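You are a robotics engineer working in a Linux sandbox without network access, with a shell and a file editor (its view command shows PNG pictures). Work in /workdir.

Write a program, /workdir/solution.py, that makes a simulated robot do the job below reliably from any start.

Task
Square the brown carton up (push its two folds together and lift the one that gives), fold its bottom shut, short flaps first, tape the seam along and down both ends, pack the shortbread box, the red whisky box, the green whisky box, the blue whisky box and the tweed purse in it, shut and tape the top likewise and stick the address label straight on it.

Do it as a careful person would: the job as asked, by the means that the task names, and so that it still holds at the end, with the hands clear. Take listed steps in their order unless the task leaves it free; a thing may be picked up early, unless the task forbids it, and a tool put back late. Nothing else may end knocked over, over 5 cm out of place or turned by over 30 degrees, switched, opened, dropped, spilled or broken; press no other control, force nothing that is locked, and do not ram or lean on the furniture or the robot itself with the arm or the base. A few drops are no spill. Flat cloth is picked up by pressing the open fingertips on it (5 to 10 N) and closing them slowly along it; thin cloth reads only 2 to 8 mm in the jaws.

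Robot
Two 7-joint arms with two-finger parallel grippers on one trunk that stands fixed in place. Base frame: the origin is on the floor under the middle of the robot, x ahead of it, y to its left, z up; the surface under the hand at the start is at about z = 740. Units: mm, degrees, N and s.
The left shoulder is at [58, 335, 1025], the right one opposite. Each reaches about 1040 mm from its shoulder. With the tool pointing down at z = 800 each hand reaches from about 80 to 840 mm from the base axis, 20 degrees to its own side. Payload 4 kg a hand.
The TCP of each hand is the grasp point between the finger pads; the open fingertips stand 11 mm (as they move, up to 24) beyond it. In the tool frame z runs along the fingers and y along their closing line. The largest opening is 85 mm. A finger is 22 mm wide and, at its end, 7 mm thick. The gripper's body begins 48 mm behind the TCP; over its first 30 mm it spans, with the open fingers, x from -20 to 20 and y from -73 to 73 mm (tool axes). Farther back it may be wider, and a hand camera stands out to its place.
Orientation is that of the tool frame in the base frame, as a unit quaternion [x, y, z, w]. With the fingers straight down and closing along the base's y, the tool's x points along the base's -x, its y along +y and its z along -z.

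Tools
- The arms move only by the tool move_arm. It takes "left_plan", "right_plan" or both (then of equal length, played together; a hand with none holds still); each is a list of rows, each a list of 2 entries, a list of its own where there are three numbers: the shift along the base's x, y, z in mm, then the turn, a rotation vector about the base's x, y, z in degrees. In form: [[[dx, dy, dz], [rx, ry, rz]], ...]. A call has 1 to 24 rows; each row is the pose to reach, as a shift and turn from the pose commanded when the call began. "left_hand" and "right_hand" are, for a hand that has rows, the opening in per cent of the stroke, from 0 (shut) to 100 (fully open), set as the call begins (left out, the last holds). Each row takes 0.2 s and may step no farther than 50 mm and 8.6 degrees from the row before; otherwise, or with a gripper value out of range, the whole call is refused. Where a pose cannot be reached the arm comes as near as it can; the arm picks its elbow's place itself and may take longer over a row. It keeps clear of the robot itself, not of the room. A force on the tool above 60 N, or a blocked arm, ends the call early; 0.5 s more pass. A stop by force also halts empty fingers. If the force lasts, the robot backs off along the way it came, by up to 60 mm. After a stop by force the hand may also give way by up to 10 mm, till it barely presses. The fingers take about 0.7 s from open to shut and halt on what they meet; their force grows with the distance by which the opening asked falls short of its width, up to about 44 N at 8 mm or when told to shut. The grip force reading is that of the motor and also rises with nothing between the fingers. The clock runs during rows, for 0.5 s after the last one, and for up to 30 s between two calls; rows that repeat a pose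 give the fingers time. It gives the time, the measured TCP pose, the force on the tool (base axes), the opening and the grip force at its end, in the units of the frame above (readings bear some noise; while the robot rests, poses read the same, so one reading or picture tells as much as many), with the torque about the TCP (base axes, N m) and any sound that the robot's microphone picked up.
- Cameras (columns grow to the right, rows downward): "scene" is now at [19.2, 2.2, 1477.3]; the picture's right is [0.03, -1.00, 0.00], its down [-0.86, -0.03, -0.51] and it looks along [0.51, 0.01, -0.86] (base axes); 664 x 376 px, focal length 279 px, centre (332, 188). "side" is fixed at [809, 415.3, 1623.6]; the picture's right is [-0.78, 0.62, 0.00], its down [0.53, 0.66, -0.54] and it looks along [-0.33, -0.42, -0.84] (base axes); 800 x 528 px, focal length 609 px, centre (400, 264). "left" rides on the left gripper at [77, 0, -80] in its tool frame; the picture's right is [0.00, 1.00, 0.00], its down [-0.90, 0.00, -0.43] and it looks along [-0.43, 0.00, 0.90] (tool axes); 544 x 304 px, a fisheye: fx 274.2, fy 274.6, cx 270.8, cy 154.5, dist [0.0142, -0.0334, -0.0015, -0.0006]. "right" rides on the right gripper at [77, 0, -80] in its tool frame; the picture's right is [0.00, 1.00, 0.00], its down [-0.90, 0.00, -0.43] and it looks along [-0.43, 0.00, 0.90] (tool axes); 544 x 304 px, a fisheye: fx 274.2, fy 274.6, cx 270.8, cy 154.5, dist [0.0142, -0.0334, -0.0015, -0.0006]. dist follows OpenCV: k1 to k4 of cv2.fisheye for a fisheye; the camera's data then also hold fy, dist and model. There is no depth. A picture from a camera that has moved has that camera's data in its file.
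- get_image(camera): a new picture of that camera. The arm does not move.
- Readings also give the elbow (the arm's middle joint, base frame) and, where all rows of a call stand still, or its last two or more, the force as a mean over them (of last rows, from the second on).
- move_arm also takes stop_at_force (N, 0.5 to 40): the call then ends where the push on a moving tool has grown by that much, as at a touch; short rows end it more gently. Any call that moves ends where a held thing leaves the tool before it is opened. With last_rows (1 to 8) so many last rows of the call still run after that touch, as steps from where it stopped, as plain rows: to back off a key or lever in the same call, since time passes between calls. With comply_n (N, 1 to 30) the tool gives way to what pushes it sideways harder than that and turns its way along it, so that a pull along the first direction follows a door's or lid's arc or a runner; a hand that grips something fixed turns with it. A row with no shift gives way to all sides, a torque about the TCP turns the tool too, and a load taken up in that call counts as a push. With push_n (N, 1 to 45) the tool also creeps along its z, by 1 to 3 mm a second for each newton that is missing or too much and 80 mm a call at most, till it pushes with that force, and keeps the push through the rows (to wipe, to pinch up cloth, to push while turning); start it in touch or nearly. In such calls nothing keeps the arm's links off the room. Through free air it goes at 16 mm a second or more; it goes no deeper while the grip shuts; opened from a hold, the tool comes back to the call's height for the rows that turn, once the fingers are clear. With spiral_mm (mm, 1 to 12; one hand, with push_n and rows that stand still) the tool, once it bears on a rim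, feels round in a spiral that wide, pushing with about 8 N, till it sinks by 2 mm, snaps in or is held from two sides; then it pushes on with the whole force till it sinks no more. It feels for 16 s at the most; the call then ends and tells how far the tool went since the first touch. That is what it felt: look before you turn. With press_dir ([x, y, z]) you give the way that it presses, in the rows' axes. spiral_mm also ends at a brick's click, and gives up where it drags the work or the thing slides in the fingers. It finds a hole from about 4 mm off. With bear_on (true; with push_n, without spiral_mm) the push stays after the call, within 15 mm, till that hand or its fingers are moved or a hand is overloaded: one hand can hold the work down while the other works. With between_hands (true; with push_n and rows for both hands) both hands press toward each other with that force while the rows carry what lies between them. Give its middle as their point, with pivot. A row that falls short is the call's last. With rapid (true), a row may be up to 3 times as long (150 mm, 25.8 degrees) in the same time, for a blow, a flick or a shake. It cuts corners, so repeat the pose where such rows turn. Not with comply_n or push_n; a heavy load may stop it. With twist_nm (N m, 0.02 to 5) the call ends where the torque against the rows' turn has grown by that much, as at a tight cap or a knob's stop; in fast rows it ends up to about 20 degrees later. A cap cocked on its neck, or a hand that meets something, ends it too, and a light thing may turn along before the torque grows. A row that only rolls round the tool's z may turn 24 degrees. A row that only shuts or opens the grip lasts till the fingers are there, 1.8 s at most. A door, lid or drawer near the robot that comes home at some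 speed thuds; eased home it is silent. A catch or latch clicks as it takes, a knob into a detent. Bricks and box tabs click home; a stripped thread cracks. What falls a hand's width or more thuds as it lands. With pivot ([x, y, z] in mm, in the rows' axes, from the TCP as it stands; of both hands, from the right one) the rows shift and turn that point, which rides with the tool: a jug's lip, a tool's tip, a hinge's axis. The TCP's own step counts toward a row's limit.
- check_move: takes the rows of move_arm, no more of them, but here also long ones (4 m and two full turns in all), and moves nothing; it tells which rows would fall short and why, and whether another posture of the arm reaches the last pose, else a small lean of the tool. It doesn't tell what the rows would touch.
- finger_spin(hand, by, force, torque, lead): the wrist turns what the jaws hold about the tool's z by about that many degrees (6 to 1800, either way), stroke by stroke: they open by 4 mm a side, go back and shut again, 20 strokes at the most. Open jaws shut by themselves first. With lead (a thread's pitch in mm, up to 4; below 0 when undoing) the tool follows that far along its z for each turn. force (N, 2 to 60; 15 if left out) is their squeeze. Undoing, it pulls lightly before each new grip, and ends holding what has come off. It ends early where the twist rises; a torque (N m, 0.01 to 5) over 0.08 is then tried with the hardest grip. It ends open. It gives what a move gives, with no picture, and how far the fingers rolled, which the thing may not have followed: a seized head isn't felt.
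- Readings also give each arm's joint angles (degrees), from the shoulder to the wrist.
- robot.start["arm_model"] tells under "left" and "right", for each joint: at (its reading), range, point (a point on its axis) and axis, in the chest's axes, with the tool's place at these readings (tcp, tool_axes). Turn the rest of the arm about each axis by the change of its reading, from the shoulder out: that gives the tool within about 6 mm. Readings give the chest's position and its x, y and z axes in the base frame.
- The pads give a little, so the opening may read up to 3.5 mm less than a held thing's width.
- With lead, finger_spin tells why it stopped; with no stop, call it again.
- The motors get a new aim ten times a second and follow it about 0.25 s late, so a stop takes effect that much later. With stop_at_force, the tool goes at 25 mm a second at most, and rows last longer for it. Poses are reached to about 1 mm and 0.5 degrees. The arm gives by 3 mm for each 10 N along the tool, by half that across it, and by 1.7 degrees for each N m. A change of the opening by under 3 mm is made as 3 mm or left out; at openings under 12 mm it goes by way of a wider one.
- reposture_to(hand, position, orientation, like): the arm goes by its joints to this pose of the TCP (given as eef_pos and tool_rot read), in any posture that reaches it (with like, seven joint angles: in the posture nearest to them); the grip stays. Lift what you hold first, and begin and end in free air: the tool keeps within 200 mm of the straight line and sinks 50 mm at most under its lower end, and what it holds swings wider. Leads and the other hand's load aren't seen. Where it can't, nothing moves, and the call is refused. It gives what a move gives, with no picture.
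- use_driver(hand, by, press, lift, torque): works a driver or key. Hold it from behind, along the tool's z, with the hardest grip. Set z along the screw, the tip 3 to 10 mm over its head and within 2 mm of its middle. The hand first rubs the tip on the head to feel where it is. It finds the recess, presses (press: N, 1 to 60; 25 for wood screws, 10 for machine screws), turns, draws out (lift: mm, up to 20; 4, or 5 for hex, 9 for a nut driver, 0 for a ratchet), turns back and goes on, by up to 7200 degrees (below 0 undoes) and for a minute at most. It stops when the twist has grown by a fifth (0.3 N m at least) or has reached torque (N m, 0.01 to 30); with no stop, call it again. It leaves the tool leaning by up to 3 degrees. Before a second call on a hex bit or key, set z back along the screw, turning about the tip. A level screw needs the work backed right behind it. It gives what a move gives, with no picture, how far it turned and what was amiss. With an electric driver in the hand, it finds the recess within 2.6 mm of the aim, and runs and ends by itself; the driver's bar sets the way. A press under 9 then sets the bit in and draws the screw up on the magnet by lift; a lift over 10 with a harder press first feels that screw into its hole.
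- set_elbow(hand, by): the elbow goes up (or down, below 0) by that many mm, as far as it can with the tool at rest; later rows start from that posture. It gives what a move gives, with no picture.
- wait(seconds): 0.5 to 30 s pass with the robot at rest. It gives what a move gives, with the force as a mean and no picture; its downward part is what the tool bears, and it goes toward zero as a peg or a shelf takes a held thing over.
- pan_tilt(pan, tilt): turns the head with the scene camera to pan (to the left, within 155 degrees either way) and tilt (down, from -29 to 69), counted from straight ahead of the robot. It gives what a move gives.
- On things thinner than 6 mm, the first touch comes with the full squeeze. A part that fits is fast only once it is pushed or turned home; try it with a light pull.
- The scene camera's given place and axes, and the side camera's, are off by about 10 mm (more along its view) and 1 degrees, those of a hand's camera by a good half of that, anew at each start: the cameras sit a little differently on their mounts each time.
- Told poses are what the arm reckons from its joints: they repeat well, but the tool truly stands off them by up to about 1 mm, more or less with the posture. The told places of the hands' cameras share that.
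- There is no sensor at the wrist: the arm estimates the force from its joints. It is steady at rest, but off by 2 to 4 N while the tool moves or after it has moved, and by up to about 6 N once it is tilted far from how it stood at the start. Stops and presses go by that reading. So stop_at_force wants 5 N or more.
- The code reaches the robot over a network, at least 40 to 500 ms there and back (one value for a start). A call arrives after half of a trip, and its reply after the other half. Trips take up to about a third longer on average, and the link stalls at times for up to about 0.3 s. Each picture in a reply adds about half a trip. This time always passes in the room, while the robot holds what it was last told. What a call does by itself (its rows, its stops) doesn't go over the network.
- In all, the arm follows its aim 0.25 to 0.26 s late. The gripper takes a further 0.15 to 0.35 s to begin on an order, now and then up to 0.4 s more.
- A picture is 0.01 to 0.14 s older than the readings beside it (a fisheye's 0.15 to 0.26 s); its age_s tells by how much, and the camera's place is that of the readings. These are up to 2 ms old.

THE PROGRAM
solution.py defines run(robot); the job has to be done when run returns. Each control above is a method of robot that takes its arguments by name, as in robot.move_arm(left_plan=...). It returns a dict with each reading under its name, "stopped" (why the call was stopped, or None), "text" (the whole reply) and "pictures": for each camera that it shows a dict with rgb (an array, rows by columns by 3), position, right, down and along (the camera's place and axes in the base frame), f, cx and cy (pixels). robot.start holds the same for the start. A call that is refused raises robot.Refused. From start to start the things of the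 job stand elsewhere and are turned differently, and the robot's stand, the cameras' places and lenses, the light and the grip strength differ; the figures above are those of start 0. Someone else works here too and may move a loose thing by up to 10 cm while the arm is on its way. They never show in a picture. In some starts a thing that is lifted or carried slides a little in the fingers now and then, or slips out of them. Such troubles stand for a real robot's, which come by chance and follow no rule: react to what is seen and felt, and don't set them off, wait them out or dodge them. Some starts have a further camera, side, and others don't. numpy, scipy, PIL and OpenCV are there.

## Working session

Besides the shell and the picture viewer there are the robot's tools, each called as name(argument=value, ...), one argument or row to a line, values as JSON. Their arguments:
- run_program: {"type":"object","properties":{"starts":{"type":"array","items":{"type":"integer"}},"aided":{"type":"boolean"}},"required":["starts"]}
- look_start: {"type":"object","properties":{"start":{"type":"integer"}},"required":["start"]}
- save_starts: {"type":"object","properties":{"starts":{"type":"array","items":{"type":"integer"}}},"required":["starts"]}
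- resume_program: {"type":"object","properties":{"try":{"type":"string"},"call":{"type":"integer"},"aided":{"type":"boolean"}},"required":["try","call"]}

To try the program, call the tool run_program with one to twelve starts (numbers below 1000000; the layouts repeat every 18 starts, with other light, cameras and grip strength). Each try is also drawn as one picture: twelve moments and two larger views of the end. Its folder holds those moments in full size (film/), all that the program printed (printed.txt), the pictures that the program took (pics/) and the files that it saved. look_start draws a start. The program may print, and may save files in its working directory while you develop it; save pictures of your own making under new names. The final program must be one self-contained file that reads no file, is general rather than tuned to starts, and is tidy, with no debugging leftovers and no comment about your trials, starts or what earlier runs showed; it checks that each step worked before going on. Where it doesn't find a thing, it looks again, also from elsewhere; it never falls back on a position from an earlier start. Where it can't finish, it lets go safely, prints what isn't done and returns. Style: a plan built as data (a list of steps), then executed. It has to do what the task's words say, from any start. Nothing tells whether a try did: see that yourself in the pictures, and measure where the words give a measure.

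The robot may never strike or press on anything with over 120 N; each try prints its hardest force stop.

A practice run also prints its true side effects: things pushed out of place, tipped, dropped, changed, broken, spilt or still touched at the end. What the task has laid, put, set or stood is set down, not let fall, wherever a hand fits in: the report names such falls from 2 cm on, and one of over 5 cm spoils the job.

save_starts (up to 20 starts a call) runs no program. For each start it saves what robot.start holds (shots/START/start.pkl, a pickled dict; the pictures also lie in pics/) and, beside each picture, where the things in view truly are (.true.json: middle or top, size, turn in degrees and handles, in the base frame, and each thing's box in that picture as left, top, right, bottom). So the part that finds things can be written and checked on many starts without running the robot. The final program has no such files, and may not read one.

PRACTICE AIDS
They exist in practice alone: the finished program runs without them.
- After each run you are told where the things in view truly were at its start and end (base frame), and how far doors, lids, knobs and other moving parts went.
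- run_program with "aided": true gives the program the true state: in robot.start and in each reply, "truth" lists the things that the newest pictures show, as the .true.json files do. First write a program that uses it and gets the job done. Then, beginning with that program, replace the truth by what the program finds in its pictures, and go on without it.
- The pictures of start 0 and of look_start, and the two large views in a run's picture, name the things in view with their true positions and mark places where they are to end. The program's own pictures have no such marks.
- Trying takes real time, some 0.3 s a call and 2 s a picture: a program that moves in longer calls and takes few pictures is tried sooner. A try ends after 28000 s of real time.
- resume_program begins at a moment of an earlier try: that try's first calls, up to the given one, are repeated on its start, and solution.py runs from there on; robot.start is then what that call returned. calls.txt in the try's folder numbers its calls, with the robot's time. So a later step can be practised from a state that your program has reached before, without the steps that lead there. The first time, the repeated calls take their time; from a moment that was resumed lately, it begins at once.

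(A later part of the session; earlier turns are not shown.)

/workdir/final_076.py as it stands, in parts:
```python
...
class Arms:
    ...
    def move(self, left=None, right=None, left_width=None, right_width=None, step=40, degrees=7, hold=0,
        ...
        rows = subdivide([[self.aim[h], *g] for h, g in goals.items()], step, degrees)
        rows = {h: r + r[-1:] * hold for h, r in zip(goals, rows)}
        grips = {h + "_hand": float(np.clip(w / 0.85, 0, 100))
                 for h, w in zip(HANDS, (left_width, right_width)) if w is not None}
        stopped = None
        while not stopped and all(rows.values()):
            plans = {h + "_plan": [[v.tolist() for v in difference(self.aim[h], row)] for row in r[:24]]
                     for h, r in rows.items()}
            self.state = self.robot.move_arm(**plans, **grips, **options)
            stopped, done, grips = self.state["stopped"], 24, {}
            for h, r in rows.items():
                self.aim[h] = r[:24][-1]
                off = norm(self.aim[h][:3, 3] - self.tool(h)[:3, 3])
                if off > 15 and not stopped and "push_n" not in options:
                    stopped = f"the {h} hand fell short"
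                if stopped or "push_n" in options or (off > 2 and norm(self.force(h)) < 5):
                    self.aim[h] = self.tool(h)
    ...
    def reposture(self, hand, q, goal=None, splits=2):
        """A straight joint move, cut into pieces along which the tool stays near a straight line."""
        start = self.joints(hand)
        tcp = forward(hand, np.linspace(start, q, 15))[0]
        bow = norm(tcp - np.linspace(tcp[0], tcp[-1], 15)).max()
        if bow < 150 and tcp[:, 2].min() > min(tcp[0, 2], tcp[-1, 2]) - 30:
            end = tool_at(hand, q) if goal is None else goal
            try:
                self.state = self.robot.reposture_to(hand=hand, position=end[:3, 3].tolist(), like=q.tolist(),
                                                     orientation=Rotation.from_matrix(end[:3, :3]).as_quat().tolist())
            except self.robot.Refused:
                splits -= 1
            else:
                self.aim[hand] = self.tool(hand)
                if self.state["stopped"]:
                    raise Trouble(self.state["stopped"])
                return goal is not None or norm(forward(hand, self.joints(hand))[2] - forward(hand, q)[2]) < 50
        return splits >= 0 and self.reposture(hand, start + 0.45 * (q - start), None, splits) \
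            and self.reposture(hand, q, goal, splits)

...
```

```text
start 93: the program ran to its end; ended at 1423 s after 724 calls; force stops 0; side effects: none; picture: runs/076_start93/film.png
truly, at the start (base frame, mm): brown carton middle [564.0, -60.0, 742.0], turned -97.0 degrees; shortbread box middle [694.0, 136.0, 758.0], turned -95.0 degrees; brown carton inside top [519.0, -54.0, 818.0], turned -97.0 degrees; whisky box middle [513.0, 110.0, 758.0], turned 0.0 degrees; whisky box middle [784.0, -35.0, 758.0], turned 32.0 degrees; whisky box middle [597.0, 207.0, 758.0], turned 163.0 degrees; tweed purse middle [798.0, 201.0, 752.0], turned -124.0 degrees; address label middle [769.0, -447.0, 815.0], turned -97.0 degrees; yellow connector middle [479.0, 302.0, 748.0], turned 173.0 degrees; white connector middle [527.0, 296.0, 748.0], turned 173.0 degrees; red connector middle [577.0, 290.0, 748.0], turned 173.0 degrees; brown carton back bottom flap middle [458.0, -198.0, 751.0], turned to 0.0 degrees (shut 90.0, open 0.0); brown carton back wall middle [546.0, -208.0, 751.0], turned to 178.0 degrees (shut 90.0, open 0.0); blue connector middle [626.0, 284.0, 748.0], turned 173.0 degrees; brown carton right bottom flap middle [457.0, -233.0, 744.0], turned to -0.0 degrees (shut 90.0, open 0.0); brown carton right wall middle [542.0, -244.0, 744.0], turned to 2.0 degrees (shut 90.0, open 0.0)
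truly, at the end (base frame, mm): brown carton middle [609.0, 147.0, 792.0], turned -48.0 degrees; shortbread box middle [501.0, 153.0, 765.0], turned -137.0 degrees; brown carton inside top [553.0, 95.0, 748.0], turned -48.0 degrees; whisky box middle [544.0, 105.0, 761.0], turned 43.0 degrees; whisky box middle [579.0, 65.0, 765.0], turned 42.0 degrees; whisky box middle [530.0, 118.0, 799.0], turned 43.0 degrees; tweed purse middle [566.0, 73.0, 794.0], turned -138.0 degrees; address label middle [529.0, 69.0, 845.0], turned 42.0 degrees; oak stave middle [543.0, -540.0, 815.0], turned -7.0 degrees; yellow connector middle [479.0, 302.0, 748.0], turned 173.0 degrees; small hoop middle [422.0, -561.0, 747.0], turned 83.0 degrees; oak stave middle [538.0, -577.0, 815.0], turned -7.0 degrees; red tape gun middle [527.0, -398.0, 769.0], turned -7.0 degrees; brown carton left top flap middle [506.0, 148.0, 839.0], turned to 89.8 degrees (shut 90.0, open 0.0); brown carton left wall middle [479.0, 175.0, 792.0], turned to 87.5 degrees (shut 90.0, open 0.0); oak stave middle [534.0, -613.0, 815.0], turned -7.0 degrees
truly, parts that move: brown carton back bottom flap turns from 90 (shut) to 0 (open) degrees: 0 at the start, 0 to 90.3 on the way, 90 at the end; brown carton back wall turns from 90 (shut) to 0 (open) degrees: 178 at the start, 45 to 178 on the way, 92.5 at the end; brown carton right bottom flap turns from 90 (shut) to 0 (open) degrees: -0 at the start, -0 to 148.4 on the way, 89.7 at the end; brown carton right wall turns from 90 (shut) to 0 (open) degrees: 2 at the start, 2 to 135 on the way, 87.5 at the end; brown carton back top flap turns from 90 (shut) to 0 (open) degrees: 0 at the start, -63.1 to 90.3 on the way, 90.1 at the end; brown carton front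 bottom flap turns from 90 (shut) to 0 (open) degrees: 0 at the start, -3.3 to 90.3 on the way, 90 at the end; brown carton left bottom flap turns from 90 (shut) to 0 (open) degrees: 0 at the start, 0 to 148.9 on the way, 89.7 at the end; brown carton left wall turns from 90 (shut) to 0 (open) degrees: 2 at the start, 2 to 97.3 on the way, 87.5 at the end
pack the green whisky box: the green whisky box has moved
The parcel is packed, taped and labelled.

start 94: the program ran to its end; ended at 1299 s after 760 calls; force stops 0; side effects: none; picture: runs/076_start94/film.png
truly, at the start (base frame, mm): brown carton middle [480.0, 131.0, 742.0], turned 4.0 degrees; shortbread box middle [680.0, 500.0, 758.0], turned -70.0 degrees; brown carton inside top [483.0, 87.0, 818.0], turned 4.0 degrees; whisky box middle [317.0, 423.0, 758.0], turned -78.0 degrees; whisky box middle [405.0, 397.0, 758.0], turned -74.0 degrees; whisky box middle [504.0, 387.0, 758.0], turned -80.0 degrees; tweed purse middle [592.0, 363.0, 752.0], turned -105.0 degrees; address label middle [765.0, -155.0, 815.0], turned -64.0 degrees; brown carton left bottom flap middle [450.0, 44.0, 748.0], turned to 0.0 degrees (shut 90.0, open 0.0); brown carton front bottom flap middle [485.0, 43.0, 742.0], turned to 0.0 degrees (shut 90.0, open 0.0); brown carton left wall middle [445.0, 129.0, 748.0], turned to 2.0 degrees (shut 90.0, open 0.0); red tape gun middle [525.0, -112.0, 769.0], turned 3.0 degrees; blue connector middle [454.0, 547.0, 748.0], turned -176.0 degrees; red connector middle [404.0, 544.0, 748.0], turned -176.0 degrees; white connector middle [354.0, 540.0, 748.0], turned -176.0 degrees; yellow connector middle [307.0, 537.0, 748.0], turned -176.0 degrees
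truly, at the end (base frame, mm): brown carton middle [537.0, 390.0, 792.0], turned -46.0 degrees; shortbread box middle [430.0, 393.0, 765.0], turned -136.0 degrees; brown carton inside top [482.0, 337.0, 748.0], turned -46.0 degrees; whisky box middle [473.0, 346.0, 761.0], turned -135.0 degrees; whisky box middle [509.0, 308.0, 765.0], turned -136.0 degrees; whisky box middle [460.0, 361.0, 799.0], turned -136.0 degrees; tweed purse middle [499.0, 314.0, 794.0], turned -135.0 degrees; address label middle [460.0, 310.0, 845.0], turned 43.0 degrees; brown carton left top flap middle [434.0, 389.0, 839.0], turned to 89.8 degrees (shut 90.0, open 0.0); brown carton back top flap middle [459.0, 305.0, 843.0], turned to 90.2 degrees (shut 90.0, open 0.0); brown carton left wall middle [406.0, 415.0, 792.0], turned to 87.5 degrees (shut 90.0, open 0.0); brown carton front top flap middle [510.0, 364.0, 843.0], turned to 90.2 degrees (shut 90.0, open 0.0); brown carton back wall middle [431.0, 279.0, 792.0], turned to 92.5 degrees (shut 90.0, open 0.0); oak stave middle [533.0, -389.0, 815.0], turned 4.0 degrees; brown carton right top flap middle [534.0, 280.0, 839.0], turned to 89.9 degrees (shut 90.0, open 0.0); oak stave middle [530.0, -352.0, 815.0], turned 4.0 degrees
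truly, parts that move: brown carton left bottom flap turns from 90 (shut) to 0 (open) degrees: 0 at the start, 0 to 146.4 on the way, 89.7 at the end; brown carton front bottom flap turns from 90 (shut) to 0 (open) degrees: 0 at the start, 0 to 90.3 on the way, 90 at the end; brown carton left wall turns from 90 (shut) to 0 (open) degrees: 2 at the start, 2 to 97.8 on the way, 87.5 at the end; brown carton back top flap turns from 90 (shut) to 0 (open) degrees: 0 at the start, -53.6 to 90.3 on the way, 90.2 at the end; brown carton back wall turns from 90 (shut) to 0 (open) degrees: 178 at the start, 45 to 178 on the way, 92.5 at the end; brown carton right bottom flap turns from 90 (shut) to 0 (open) degrees: -0 at the start, -0.1 to 146.7 on the way, 89.9 at the end; brown carton back bottom flap turns from 90 (shut) to 0 (open) degrees: 0 at the start, 0 to 90.3 on the way, 90 at the end; brown carton front top flap turns from 90 (shut) to 0 (open) degrees: 0 at the start, -61.1 to 90.3 on the way, 90.2 at the end
The parcel is packed, taped and labelled.

start 95: the program ran to its end; ended at 1521 s after 720 calls; force stops 0; side effects: none; picture: runs/076_start95/film.png
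truly, at the start (base frame, mm): brown carton middle [451.0, 76.0, 742.0], turned -94.0 degrees; shortbread box middle [559.0, 239.0, 758.0], turned -25.0 degrees; brown carton inside top [407.0, 79.0, 818.0], turned -94.0 degrees; whisky box middle [352.0, 294.0, 758.0], turned -94.0 degrees; whisky box middle [422.0, 289.0, 758.0], turned -92.0 degrees; whisky box middle [638.0, 70.0, 758.0], turned -131.0 degrees; tweed purse middle [674.0, 221.0, 752.0], turned -114.0 degrees; address label middle [675.0, -301.0, 815.0], turned -94.0 degrees; blue connector middle [498.0, 423.0, 748.0], turned 176.0 degrees; red connector middle [448.0, 426.0, 748.0], turned 176.0 degrees; brown carton back wall middle [441.0, -74.0, 751.0], turned to 178.0 degrees (shut 90.0, open 0.0); brown carton right wall middle [438.0, -109.0, 744.0], turned to 2.0 degrees (shut 90.0, open 0.0); white connector middle [398.0, 430.0, 748.0], turned 176.0 degrees; brown carton back top flap middle [529.0, -80.0, 751.0], turned to 0.0 degrees (shut 90.0, open 0.0); brown carton back bottom flap middle [352.0, -67.0, 751.0], turned to 0.0 degrees (shut 90.0, open 0.0); brown carton right bottom flap middle [354.0, -103.0, 744.0], turned to -0.0 degrees (shut 90.0, open 0.0)
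truly, at the end (base frame, mm): shortbread box middle [459.0, 291.0, 765.0], turned -138.0 degrees; brown carton inside top [510.0, 235.0, 748.0], turned -48.0 degrees; whisky box middle [502.0, 243.0, 761.0], turned -138.0 degrees; whisky box middle [538.0, 203.0, 765.0], turned -137.0 degrees; whisky box middle [487.0, 258.0, 799.0], turned -138.0 degrees; tweed purse middle [529.0, 207.0, 795.0], turned -139.0 degrees; address label middle [488.0, 209.0, 845.0], turned 42.0 degrees; oak stave middle [453.0, -405.0, 815.0], turned -4.0 degrees; oak stave middle [451.0, -442.0, 815.0], turned -4.0 degrees; brown carton left top flap middle [463.0, 288.0, 839.0], turned to 89.8 degrees (shut 90.0, open 0.0); oak stave middle [448.0, -479.0, 815.0], turned -4.0 degrees; oak stave middle [446.0, -516.0, 815.0], turned -4.0 degrees; brown carton left wall middle [436.0, 315.0, 792.0], turned to 87.5 degrees (shut 90.0, open 0.0); oak stave middle [517.0, -409.0, 815.0], turned -4.0 degrees; oak stave middle [443.0, -552.0, 815.0], turned -4.0 degrees; oak stave middle [515.0, -446.0, 815.0], turned -4.0 degrees
truly, parts that move: brown carton back wall turns from 90 (shut) to 0 (open) degrees: 178 at the start, 45.1 to 178 on the way, 92.5 at the end; brown carton right wall turns from 90 (shut) to 0 (open) degrees: 2 at the start, 2 to 134.9 on the way, 87.5 at the end; brown carton back top flap turns from 90 (shut) to 0 (open) degrees: 0 at the start, -64.3 to 90.3 on the way, 90.1 at the end; brown carton back bottom flap turns from 90 (shut) to 0 (open) degrees: 0 at the start, 0 to 90.3 on the way, 90 at the end; brown carton right bottom flap turns from 90 (shut) to 0 (open) degrees: -0 at the start, -0 to 150 on the way, 89.7 at the end; brown carton front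 bottom flap turns from 90 (shut) to 0 (open) degrees: 0 at the start, 0 to 90.3 on the way, 90 at the end; brown carton left bottom flap turns from 90 (shut) to 0 (open) degrees: 0 at the start, 0 to 148.3 on the way, 89.7 at the end; brown carton left wall turns from 90 (shut) to 0 (open) degrees: 2 at the start, 2 to 96.2 on the way, 87.5 at the end
The parcel is packed, taped and labelled.
```

```bash
cd /workdir; ls runs/076_start84/film | tail -5; cat pc.py; grep -n "" runs/076_start91/printed.txt | head -3; awk '{print $1,$2,$4}' runs/076_start91/calls.txt | grep -v get_image | awk '$1>300' | tr '\n' ';' | sed 's/move_arm/m/g; s/reposture_to/R/g'
```

```text
07_1222s.png
08_1276s.png
09_1336s.png
10_1382s.png
11_1461s.png
# pc.py out cols scale [crop=..] RUN.START.CALL[,CALL..] : montage of the program's pictures by get_image call number
import sys,glob,cv2,numpy as np,os
def files(r,s):
    d=f'/workdir/runs/{int(r):03d}_start{s}'
    calls=[int(l.split()[0]) for l in open(d+'/calls.txt') if 'get_image' in l]
    P=sorted([p for p in glob.glob(d+'/pics/*.png') if not os.path.basename(p).startswith('000_')],key=lambda p:int(os.path.basename(p).split('_')[0]))
    if len(P)!=len(calls): print('mismatch',len(P),len(calls))
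    return dict(zip(calls,P))
if __name__=='__main__':
    out,cols,scale=sys.argv[1],int(sys.argv[2]),float(sys.argv[3]); ims=[]; crop=None
    for a in sys.argv[4:]:
        if a.startswith('crop='): crop=list(map(int,a[5:].split(','))) if a[5:] else None; continue
        r,s,cs=a.split('.'); F=files(r,s)
        for c in cs.split(','):
            im=cv2.imread(F[int(c)])
            if crop: im=im[crop[1]:crop[3],crop[0]:crop[2]]
            im=cv2.resize(im,None,fx=scale,fy=scale,interpolation=cv2.INTER_CUBIC); cv2.putText(im,f'{s}.{c}',(3,14),0,.5,(0,255,255),1); ims.append(im)
    h,w=max(i.shape[0] for i in ims),max(i.shape[1] for i in ims); M=np.zeros((h*-(-len(ims)//cols),w*cols,3),np.uint8)
    for k,i in enumerate(ims): M[k//cols*h:k//cols*h+i.shape[0],k%cols*w:k%cols*w+i.shape[1]]=i
    cv2.imwrite(out,M)
1:put the gun away: stopped (right hand): the held thing left the tool; the commanded pose is now the measured one
2:put the gun away: stopped in row 3 (right hand): the force on the tool passed its limit at 76 N (the readings are from after the stop); the commanded pose is now the measured one
3:put the gun away: the tape gun has moved
302 678.2 m;303 680.2 m;310 685.2 R;311 686.1 m;312 687.3 m;319 693.6 R;320 695.8 R;321 702.5 R;322 704.0 pan_tilt;324 705.6 pan_tilt;328 719.1 m;329 723.9 R;330 728.5 R;331 731.7 R;335 734.8 m;336 735.6 m;337 738.4 m;344 746.0 R;345 749.6 R;346 753.6 R;347 755.1 pan_tilt;349 756.8 pan_tilt;353 770.3 m;354 775.0 R;355 777.5 R;356 780.2 R;357 783.8 R;367 792.6 R;368 795.3 R;369 802.5 R;370 803.9 pan_tilt;372 805.5 pan_tilt;376 818.9 m;377 823.1 R;378 826.9 R;379 830.8 R;380 833.9 R;384 837.1 m;385 837.9 m;386 840.8 m;393 847.1 R;394 851.2 R;395 855.2 R;396 859.9 R;397 861.3 pan_tilt;399 862.9 pan_tilt;403 876.3 m;404 881.3 R;405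 883.8 R;406 886.7 R;407 889.4 R;408 891.2 R;418 900.2 R;419 904.3 R;420 909.0 R;421 910.4 pan_tilt;423 912.1 pan_tilt;427 924.6 m;428 931.9 R;429 934.3 R;433 937.4 m;434 938.3 m;435 941.3 m;436 942.2 m;437 943.5 m;438 946.2 R;439 949.8 R;
```

View /workdir/runs/076_start91/film.png

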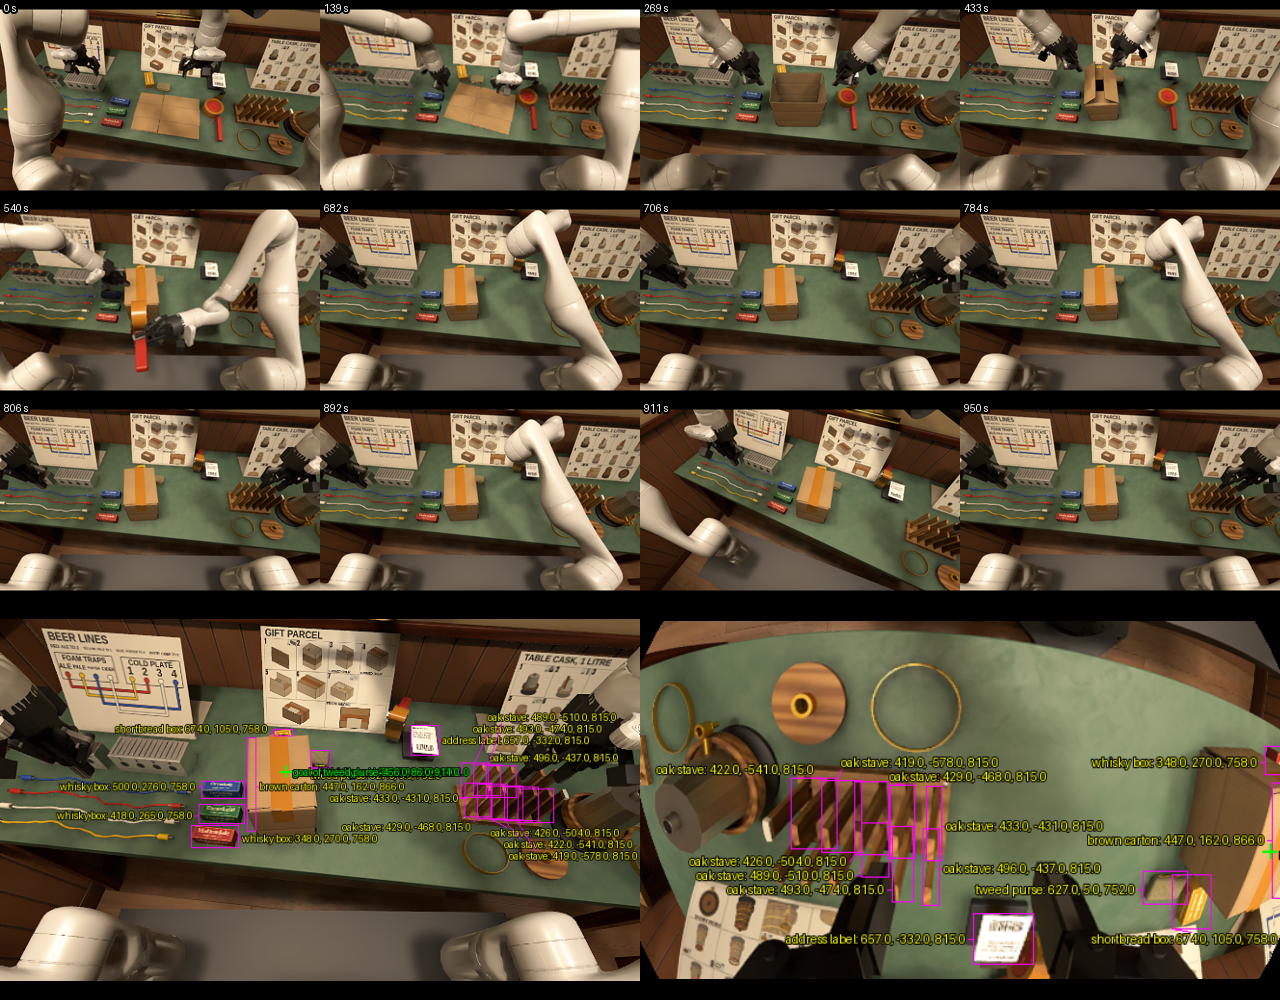

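```bash
cd /workdir && python - <<'E'
import cv2,glob,numpy as np
ims=[]
for s in range(84,96):
    p=sorted(glob.glob(f'runs/076_start{s}/film/11_*.png'))[-1]; im=cv2.imread(p); h,w=im.shape[:2]
    im=im[int(h*.12):int(h*.72),int(w*.25):int(w*.8)]; im=cv2.resize(im,(480,296),interpolation=cv2.INTER_CUBIC); cv2.putText(im,str(s),(3,16),0,.6,(0,255,255),2); ims.append(im)
cv2.imwrite('v/end.png',np.vstack([np.hstack(ims[i:i+3]) for i in range(0,12,3)]))
E
python pc.py v/a.png 3 0.85 76.91.299,300,301,323,325,326,332,333,334
```

```text
(no output)
```

View /workdir/v/end.png

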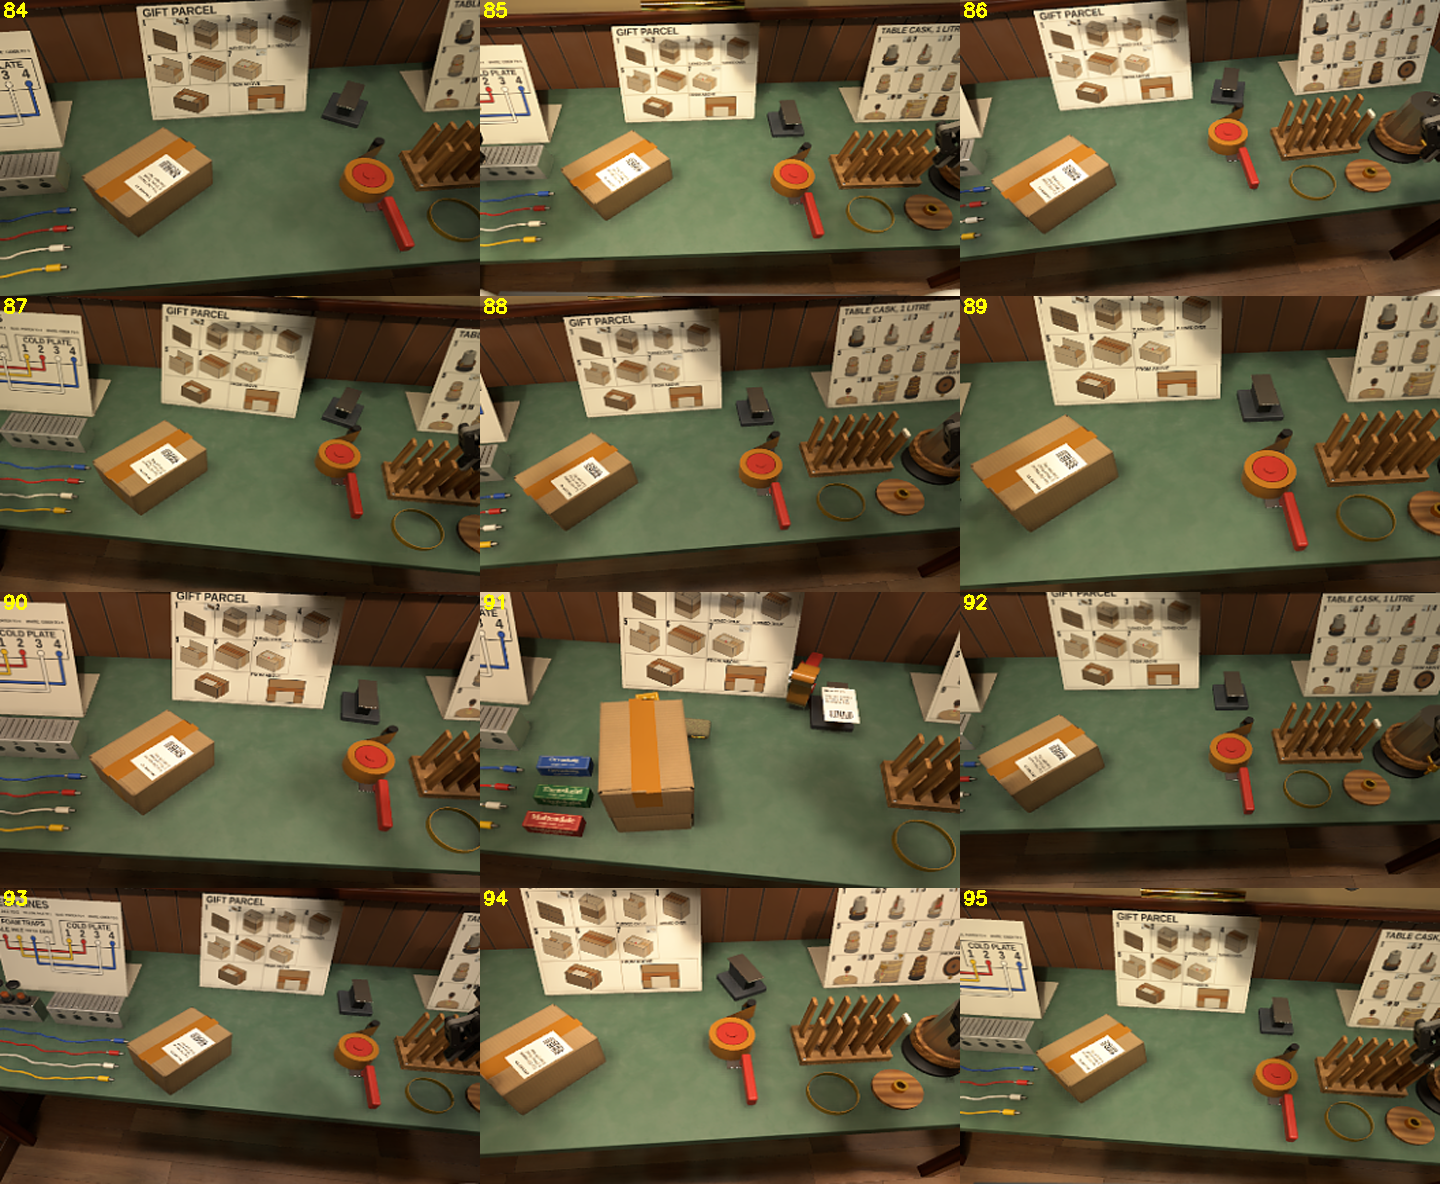

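```bash
cd /workdir; sed -n 324,459p src/a_core.py; awk '{print $1,$2,$4}' runs/076_start91/calls.txt | awk '$1>255 && $1<303' | tr '\n' ';' | sed 's/move_arm/m/g; s/reposture_to/R/g; s/get_image/i/g'
```

```text
    def gaps(self, hand, q, links_only=False, other_arm=True):
        """For the arm in these postures, the gap between each of its balls and anything else."""
        centres, radii = arm_balls(hand, q, self.load[hand])
        other = HANDS[hand == "left"]
        blocks = OWN_BODY + [block(pose(SHOULDER[other]), (-45, -45, -290), (45, 45, 45))] + self.obstacles()
        if links_only:
            centres, radii = centres[..., :10, :], radii[:10]
        else:
            blocks += OUT_OF_BOUNDS
        gaps = distance_to(blocks, centres)
        own_base = [block(pose(SHOULDER[hand]), (-45, -45, -290), (45, 45, 45))]
        gaps[..., 6:] = np.minimum(gaps[..., 6:], distance_to(own_base, centres[..., 6:, :]))
        if other_arm:
            theirs, their_radii = arm_balls(other, self.joints(other), self.load[other])
            squares = (centres ** 2).sum(-1)[..., None] - 2 * centres @ theirs.T + (theirs ** 2).sum(-1)
            gaps = np.minimum(gaps, (np.sqrt(np.abs(squares)) - their_radii).min(-1))
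        return gaps - radii

    def clearance(self, *arguments, **options):
        return self.gaps(*arguments, **options).min(-1)

    def rate(self, hand, path, push=None, lane=()):
        """Postures to begin a path in, the best first, and their costs; under 100 is sound.

        At the path's end the arm is to be strong along push, and to leave the blocks of lane free."""
        q = postures(hand, path[0])
        if not len(q):
            return q, np.array([1e4])
        track, miss = follow(hand, q, subdivide([path], 45, 9)[0])
        _, rot, elbow, _, joint_axes = forward(hand, track)
        outward = SIDE[hand] * elbow[..., 1]
        cost = 0.25 * np.maximum(0, 24 - joint_margin(track).min(0)) ** 2 + 10 * np.maximum(0, miss - 1)
        cost += 0.08 * np.maximum(0, 35 - self.clearance(hand, track, True, False).min(0)) ** 2
        cost += 0.1 * np.maximum(0, 330 - outward).max(0) + 0.02 * np.maximum(0, outward - 450).max(0)
        cost += 0.05 * np.maximum(0, 1150 - elbow[..., 2]).max(0) + 0.1 * np.maximum(0, -elbow[..., 0]).max(0)
        cost += 0.5 * np.maximum(0, np.abs(np.diff(track, axis=0)).max((0, 2), initial=0) - 12)
        if lane:
            centres, radii = arm_balls(hand, track[-1])
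            cost += 0.05 * np.maximum(0, 50 - (distance_to(lane, centres) - radii)[:, :10].min(1)) ** 2
        if push is not None:
            lever = np.abs(np.cross(joint_axes[-1, :, 4:6], (HAND + 24) * rot[-1, :, None, :, 2]) @ push).max(-1)
            cost += 3 * np.maximum(0, 50 - 9000 / lever)
        order = np.argsort(cost + (0.6 if self.load[hand] else 0.15) * np.abs(q - self.joints(hand)).max(1))
        return q[order], cost[order]

    def route(self, hand, goal):
        """Postures that lead to the goal by straight joint moves which keep clear, or None."""
        ends = np.array([self.joints(hand), goal])
        end_gaps = self.gaps(hand, ends)
        end_gaps = np.minimum(end_gaps, np.maximum(6, end_gaps.min(1, keepdims=True)))

        def free(a, b):
            q = np.linspace(a, b, int(np.abs(a - b).max() / 6) + 4)[1:-1]
            away = np.abs(q[..., None, :] - ends).max(-1, keepdims=True)
            return (self.gaps(hand, q) >= np.minimum(22, (end_gaps - 4 + 0.6 * away).min(-2))).all((0, -1))

        if free(ends[0], ends[1]):
            return [goal]
        ready = vec(-10, 10, -10 * SIDE[hand], 105, 0, 62, 0)
        trees = [[[q]] for q in ends]
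        for spread in (8, 12, 20, 20, 30, 30, 40, 40, 50, 50) * 2:
            seeds = [np.array([branch[-1] for branch in tree]) for tree in trees]
            a, b = (s[self.random.integers(len(s), size=150)] for s in seeds)
            via = a + (b - a) * self.random.uniform(-0.2, 1.2, (150, 1)).clip(0, 1)
            via += (ready - via) * self.random.random((150, 1)) ** 2 * (1, 1, 1, 1, 1, 1, 0)
            via = np.clip(via + self.random.normal(0, spread, via.shape), LOW + 10, HIGH - 10)
            via = via[self.clearance(hand, via) > 25]
            if not len(via):
                continue
            nearest = [norm(via[:, None] - s).argmin(1) for s in seeds]
            linked = [free(s[n], via) for s, n in zip(seeds, nearest)]
            ways = [trees[0][nearest[0][i]] + [via[i]] + trees[1][nearest[1][i]][::-1]
                    for i in np.flatnonzero(linked[0] & linked[1])]
            if ways:
                way = min(ways, key=lambda w: norm(np.diff(w, axis=0)).sum())
                for i in range(len(way) - 2, 0, -1):
                    if free(way[i - 1], way[i + 1]):
                        del way[i]
                return way[1:]
            for tree, near, ok in zip(trees, nearest, linked):
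                tree += [tree[near[i]] + [via[i]] for i in np.flatnonzero(ok)]
        return None

    def reposture(self, hand, q, goal=None, splits=2):
        """A straight joint move, cut into pieces along which the tool stays near a straight line."""
        start = self.joints(hand)
        tcp = forward(hand, np.linspace(start, q, 15))[0]
        bow = norm(tcp - np.linspace(tcp[0], tcp[-1], 15)).max()
        if bow < 150 and tcp[:, 2].min() > min(tcp[0, 2], tcp[-1, 2]) - 30:
            end = tool_at(hand, q) if goal is None else goal
            try:
                self.state = self.robot.reposture_to(hand=hand, position=end[:3, 3].tolist(), like=q.tolist(),
                                                     orientation=Rotation.from_matrix(end[:3, :3]).as_quat().tolist())
            except self.robot.Refused:
                splits -= 1
            else:
                self.report()
                self.aim[hand] = self.tool(hand)
                if self.state["stopped"]:
                    raise Trouble(self.state["stopped"])
                return goal is not None or norm(forward(hand, self.joints(hand))[2] - forward(hand, q)[2]) < 50
        return splits >= 0 and self.reposture(hand, start + 0.45 * (q - start), None, splits) \
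            and self.reposture(hand, q, goal, splits)

    def travel(self, hand, *path, then=(), **needs):
        """Goes to the first pose of a path, in a posture from which the rest of it can be followed."""
        q, cost = self.rate(hand, list(path), **needs)
        if len(then) and len(q):
            cost = cost + 0.8 * np.abs(q - then).max(1)
            q, cost = q[np.argsort(cost)], np.sort(cost)
        for goal in list(q[cost < min(cost[0] + 40, 500)][:3]) * 2 if len(q) else ():
            legs = self.route(hand, goal)
            if legs and all(self.reposture(hand, via) for via in legs[:-1]) and self.reposture(hand, goal, path[0]):
                return
        raise Trouble(f"the {hand} arm finds no way")

    def reach(self, hand, *path):
        """Like travel, but straight if the arm can follow the whole path from its present posture."""
        track, miss = follow(hand, self.joints(hand), subdivide([[self.aim[hand], *path]], 45, 9)[0])
        if miss < 3 and joint_margin(track).min() > 0 and not self.setbacks:
            self.move(**{hand: path[0]}, step=30)
        else:
            self.travel(hand, *path)

    def travel_both(self, paths):
        q = self.rate("left", paths["left"])[0][:1]
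        if (self.clearance("left", q) < np.minimum(10, self.clearance("left", q, other_arm=False))).any():
            self.park("right")
        for h in HANDS:
            self.travel(h, *paths[h])

    def park(self, *hands):
        for h in hands:
            rest = pose((330, SIDE[h] * 400, 1080), axes(-Z, -X))
            if norm(self.tool(h)[:3, 3] - rest[:3, 3]) > 20:
                self.travel(h, rest)
256 536.1 m;257 540.4 m;258 541.9 m;259 543.4 m;260 545.6 m;261 550.5 m;262 553.2 m;263 554.7 m;264 556.4 R;265 558.1 R;266 561.2 R;267 562.1 m;268 562.9 m;269 563.1 i;270 563.4 i;271 563.7 i;272 586.3 R;273 591.4 R;274 597.5 R;275 598.9 pan_tilt;276 599.0 i;277 600.5 pan_tilt;278 600.8 i;279 601.1 i;280 601.4 i;281 633.5 m;282 640.1 R;283 642.0 R;284 642.1 i;285 642.4 i;286 642.7 i;287 644.9 m;288 645.7 m;289 648.1 m;290 648.3 i;291 648.6 i;292 648.9 i;293 662.0 m;294 664.8 R;295 667.1 R;296 669.3 R;297 672.8 R;298 675.7 R;299 675.9 i;300 676.2 i;301 676.4 i;302 678.2 m;
```

```bash
cd /workdir && sed -n 1530,1660p solution.py; cat legs.py
```

```text
            self.put_gun_away()

    def gun_pose(self, *place):
        return over_seam(self.top(), *place) @ self.in_hand

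    def roller(self):
        return (inv(self.top()) @ self.tool("right") @ inv(self.in_hand))[[0, 2], 3]

    def holding_path(self, lean, side):
        """The left hand's poses to straddle the seam's near end (3), change to the left flap (4) and leave (1)."""
        straddle = touching(vec(-85, 0, 0), axes(vec(sin(lean), 0, -cos(lean)), -X), -Z, 70)
        hold = touching(vec(0, 55, 0), axes(vec(0, -sin(35), -cos(35)), turn(Z, side) @ -X), -Z)
        return [self.top() @ shifted(p, by) for p, by in (
            (straddle, 80 * Z), (straddle, 40 * Z), (straddle, Z), (straddle, 25 * Z), (straddle, (0, 90, 25)),
            (hold, (0, 20, 25)), (hold, 8 * Z), (hold, (0, 30, 70)))]

    def hold_seam(self):
        lane = [b for p in tape_way(self.top())[-4:] for b in gun_blocks(over_seam(self.top(), *p))]
        self.holding = min(product((15, 25, 6), (0, -30)),
                           key=lambda c: self.rate("left", self.holding_path(*c), lane=lane)[1][0])
        self.grip(left=70)
        self.travel("left", *self.holding_path(*self.holding), lane=lane)
        self.find_carton(within=15)
        self.move(left=self.holding_path(*self.holding)[1:3], step=10)
        self.move(left=self.aim["left"], hold=5, push_n=18, press_dir=[0, 0, -1], bear_on=True)
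        self.upper_flaps()[:] = 90, 90
        self.find_carton(within=40)

    def tape_path(self):
        return [self.gun_pose(*p) for p in tape_way(self.top())]

    def tape_ready(self):
        self.find_carton()
        self.travel("right", *self.tape_path())
        self.find_held_gun()
        slide, droop = difference(GUN_GRIP, self.in_hand)
        if norm(slide) > 12 or norm(droop) > 8:
            self.return_gun()
            raise Moved("the gun has slid in the fingers")

    def roll(self, *places, **options):
        """Takes the roller slowly through places (along, height, pitch)."""
        self.move(right=[self.gun_pose(*p) for p in places], step=5, degrees=3, **options)
        if self.width("right") > (32 if places[-1][2] > 110 else 26):
            raise Trouble("the gun has caught on the carton")

    def press_wall(self, along, height, pitch):
        """Brings the roller against an end wall, till it pushes well or begins to pry the fingers apart.

        Gives the place at which to end a stroke: a weak grip keeps up its push only while it gives way."""
        outward = np.sign(along)
        self.roll((along + 9 * outward, height, pitch), (along + 4 * outward, height, pitch), hold=2)
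        self.aim["right"] = self.tool("right")
        free, width = self.force("right"), self.width("right")
        for along in along - outward * vec(3, 6, 9, 12):
            self.roll((along, height, pitch), hold=2)
            push = outward * (self.force("right") - free) @ self.top()[:3, 0]
            if push > 5.5 or self.width("right") > width + 0.7:
                break
        return along - outward * np.clip(7 - push, 0, 4)

    def tape(self):
        self.find_held_gun()
        self.upper_flaps()[:] = FOLDED  # till the tape is seen to hold them down
        self.move(right=[self.tape_path()[1], self.gun_pose(146, -30, 62, 50), self.gun_pose(140, -38, 56)], step=25)
        along = self.press_wall(125, -38, 56)
        self.roll((along, -6, 56), (124, 13, 56), (117, 21, 64), (102, 20, 86), (102, 16, 86), hold=2)
        press = dict(push_n=float(np.clip(13 + self.force("right")[2], 6, 15)), press_dir=[0, 0, -1])
        self.roll((102, 16, 86), hold=7, **press)
        self.roll((-5, self.roller()[1], 86), hold=2, **press)
        self.hold_flap()
        self.roll((-102, self.roller()[1], 96), hold=2, **press)
        height = self.roller()[1] - 12
        self.roll((-112, height + 14, 104), (-130, height + 12, 115), (-134, height + 8, 140))
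        along = self.press_wall(-125, height - 9, 158)
        self.roll((along, height - 44, 158))
        for pitch in (130, 123, 116):
            self.roll((min(along + 1, -116), height - 44, pitch), hold=2)
            if "snap" in self.state["text"]:
                break
        self.move(right=self.tape_path()[-2:], step=12)
        self.move(left=self.holding_path(*self.holding)[7], step=20)

    def hold_flap(self):
        path = self.holding_path(*self.holding)
        self.move(left=path[3], step=15)
        self.move(left=path[4:7], left_width=0)
        self.move(left=raised(path[6], -5), hold=6, push_n=18, press_dir=[0, 0, -1], bear_on=True)

    # ------------------------------------------------------------ packing

    def in_carton(self, name):
        return distance_to([block(self.carton, -HALF, HALF)], self.things[name][:3, 3]) < 0

    def packing_path(self, name, pick_side, put_side, slant):
        """Poses above a thing, on it, lifted, above the carton and in it."""
        (_, width, height), (lower_at, _, floor), place = GOODS[name], PACKING[name], self.things[name]
        lean, depth = turn(Y, slant[0]), min(19, height - 3 - (width / 2 + 5) * abs(sin(slant[1])))
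        grasp = place @ tip_pose(Z * (height / 2 - depth), turn(X, slant[1]) @ axes(-Z, pick_side * X) @ lean, width)
        put = self.top() @ tip_pose(vec(lower_at, 0, floor + height - depth), axes(-Z, put_side * Y) @ lean, width)
        nearer = np.clip(max(place[0, 3] - 670, place[0, 3] - self.room[0, 3] - 380), 0, 80)
        above = shifted(grasp, (-nearer / 4, 0, 180 if self.in_carton(name) else 80))
        return [above, grasp, shifted(grasp, (-nearer, 0, 200)), raised(put, 93 - floor), put]

    def draw_clear(self, name):
        """Slides a thing under the fingertips to where they have room on both its sides, if they have none."""
        half, blocks = vec(*GOODS[name]) / 2, self.fixed_blocks() + self.carton_blocks() + self.others(name)
        rim = at(self.things[name], edge_points(half, 15)[0] * (1, 1, 0))
        fingers = at(self.things[name], list(product((-11, 0, 11), (half[1] + 20, -half[1] - 20), [0])))
        if distance_to(blocks, fingers).min() > -2 or self.in_carton(name):
            return

        def merit(by):
            gaps = [distance_to(blocks, rim + part * by).min() for part in (0, 0.3, 0.6, 1)]
            return distance_to(blocks, fingers + by).min() + 2 * min(0, min(gaps) - min(3, gaps[0])) - norm(by) / 20

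        def paths(hand, side, lean):
            on_top = self.things[name] @ touching(Z * half[2], axes(-Z, side * Y) @ turn(Y, lean), -Z, 36)
            return {hand: [raised(on_top, 110), raised(on_top, 4), on_top, shifted(on_top, shift)]}

        shift = max(vec(*product(range(-70, 71, 10), range(-70, 71, 10), [0])), key=merit)
        h, *way = self.plainest(paths, HANDS, (1, -1), ([0], (20, -20)), avoid=self.carton_blocks())
        if self.awkwardness(paths(h, *way), self.carton_blocks()) > 300:
            return
        self.park(HANDS[h == "left"])
        self.grip(**{h: 36})
        self.travel(h, *paths(h, *way)[h])
        self.find_thing(name, within=25)
        _, ready, on_top, end = paths(h, *way)[h]
        self.move(**{h: ready}, step=20)
        self.move(**{h: [on_top] * 5 + [end]}, step=6, push_n=7, press_dir=[0, 0, -1])
import re,glob,sys
for d in sorted(glob.glob(f'runs/{int(sys.argv[1]):03d}_start*')):
    t=open(d+'/log.txt').read(); print(d[14:],end=' ')
    for m in re.finditer(r'\n(\d+ [^\n]*)\n-- (tape_ready|put_gun_away) \d+\n(.*?)(?=\n--|\n==|\Z)',t,re.S):
        L=[l for l in m[3].split('\n') if l[:1].isdigit()]; q=lambda l:l.split(' ')[-1]
        if m[2]=='tape_ready' and L: print(f'[{q(m[1])} >{len(L)}> {q(L[-1])}]',end=' ')
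        else: print('back',len(L)-5,end=' ')
    print()
```

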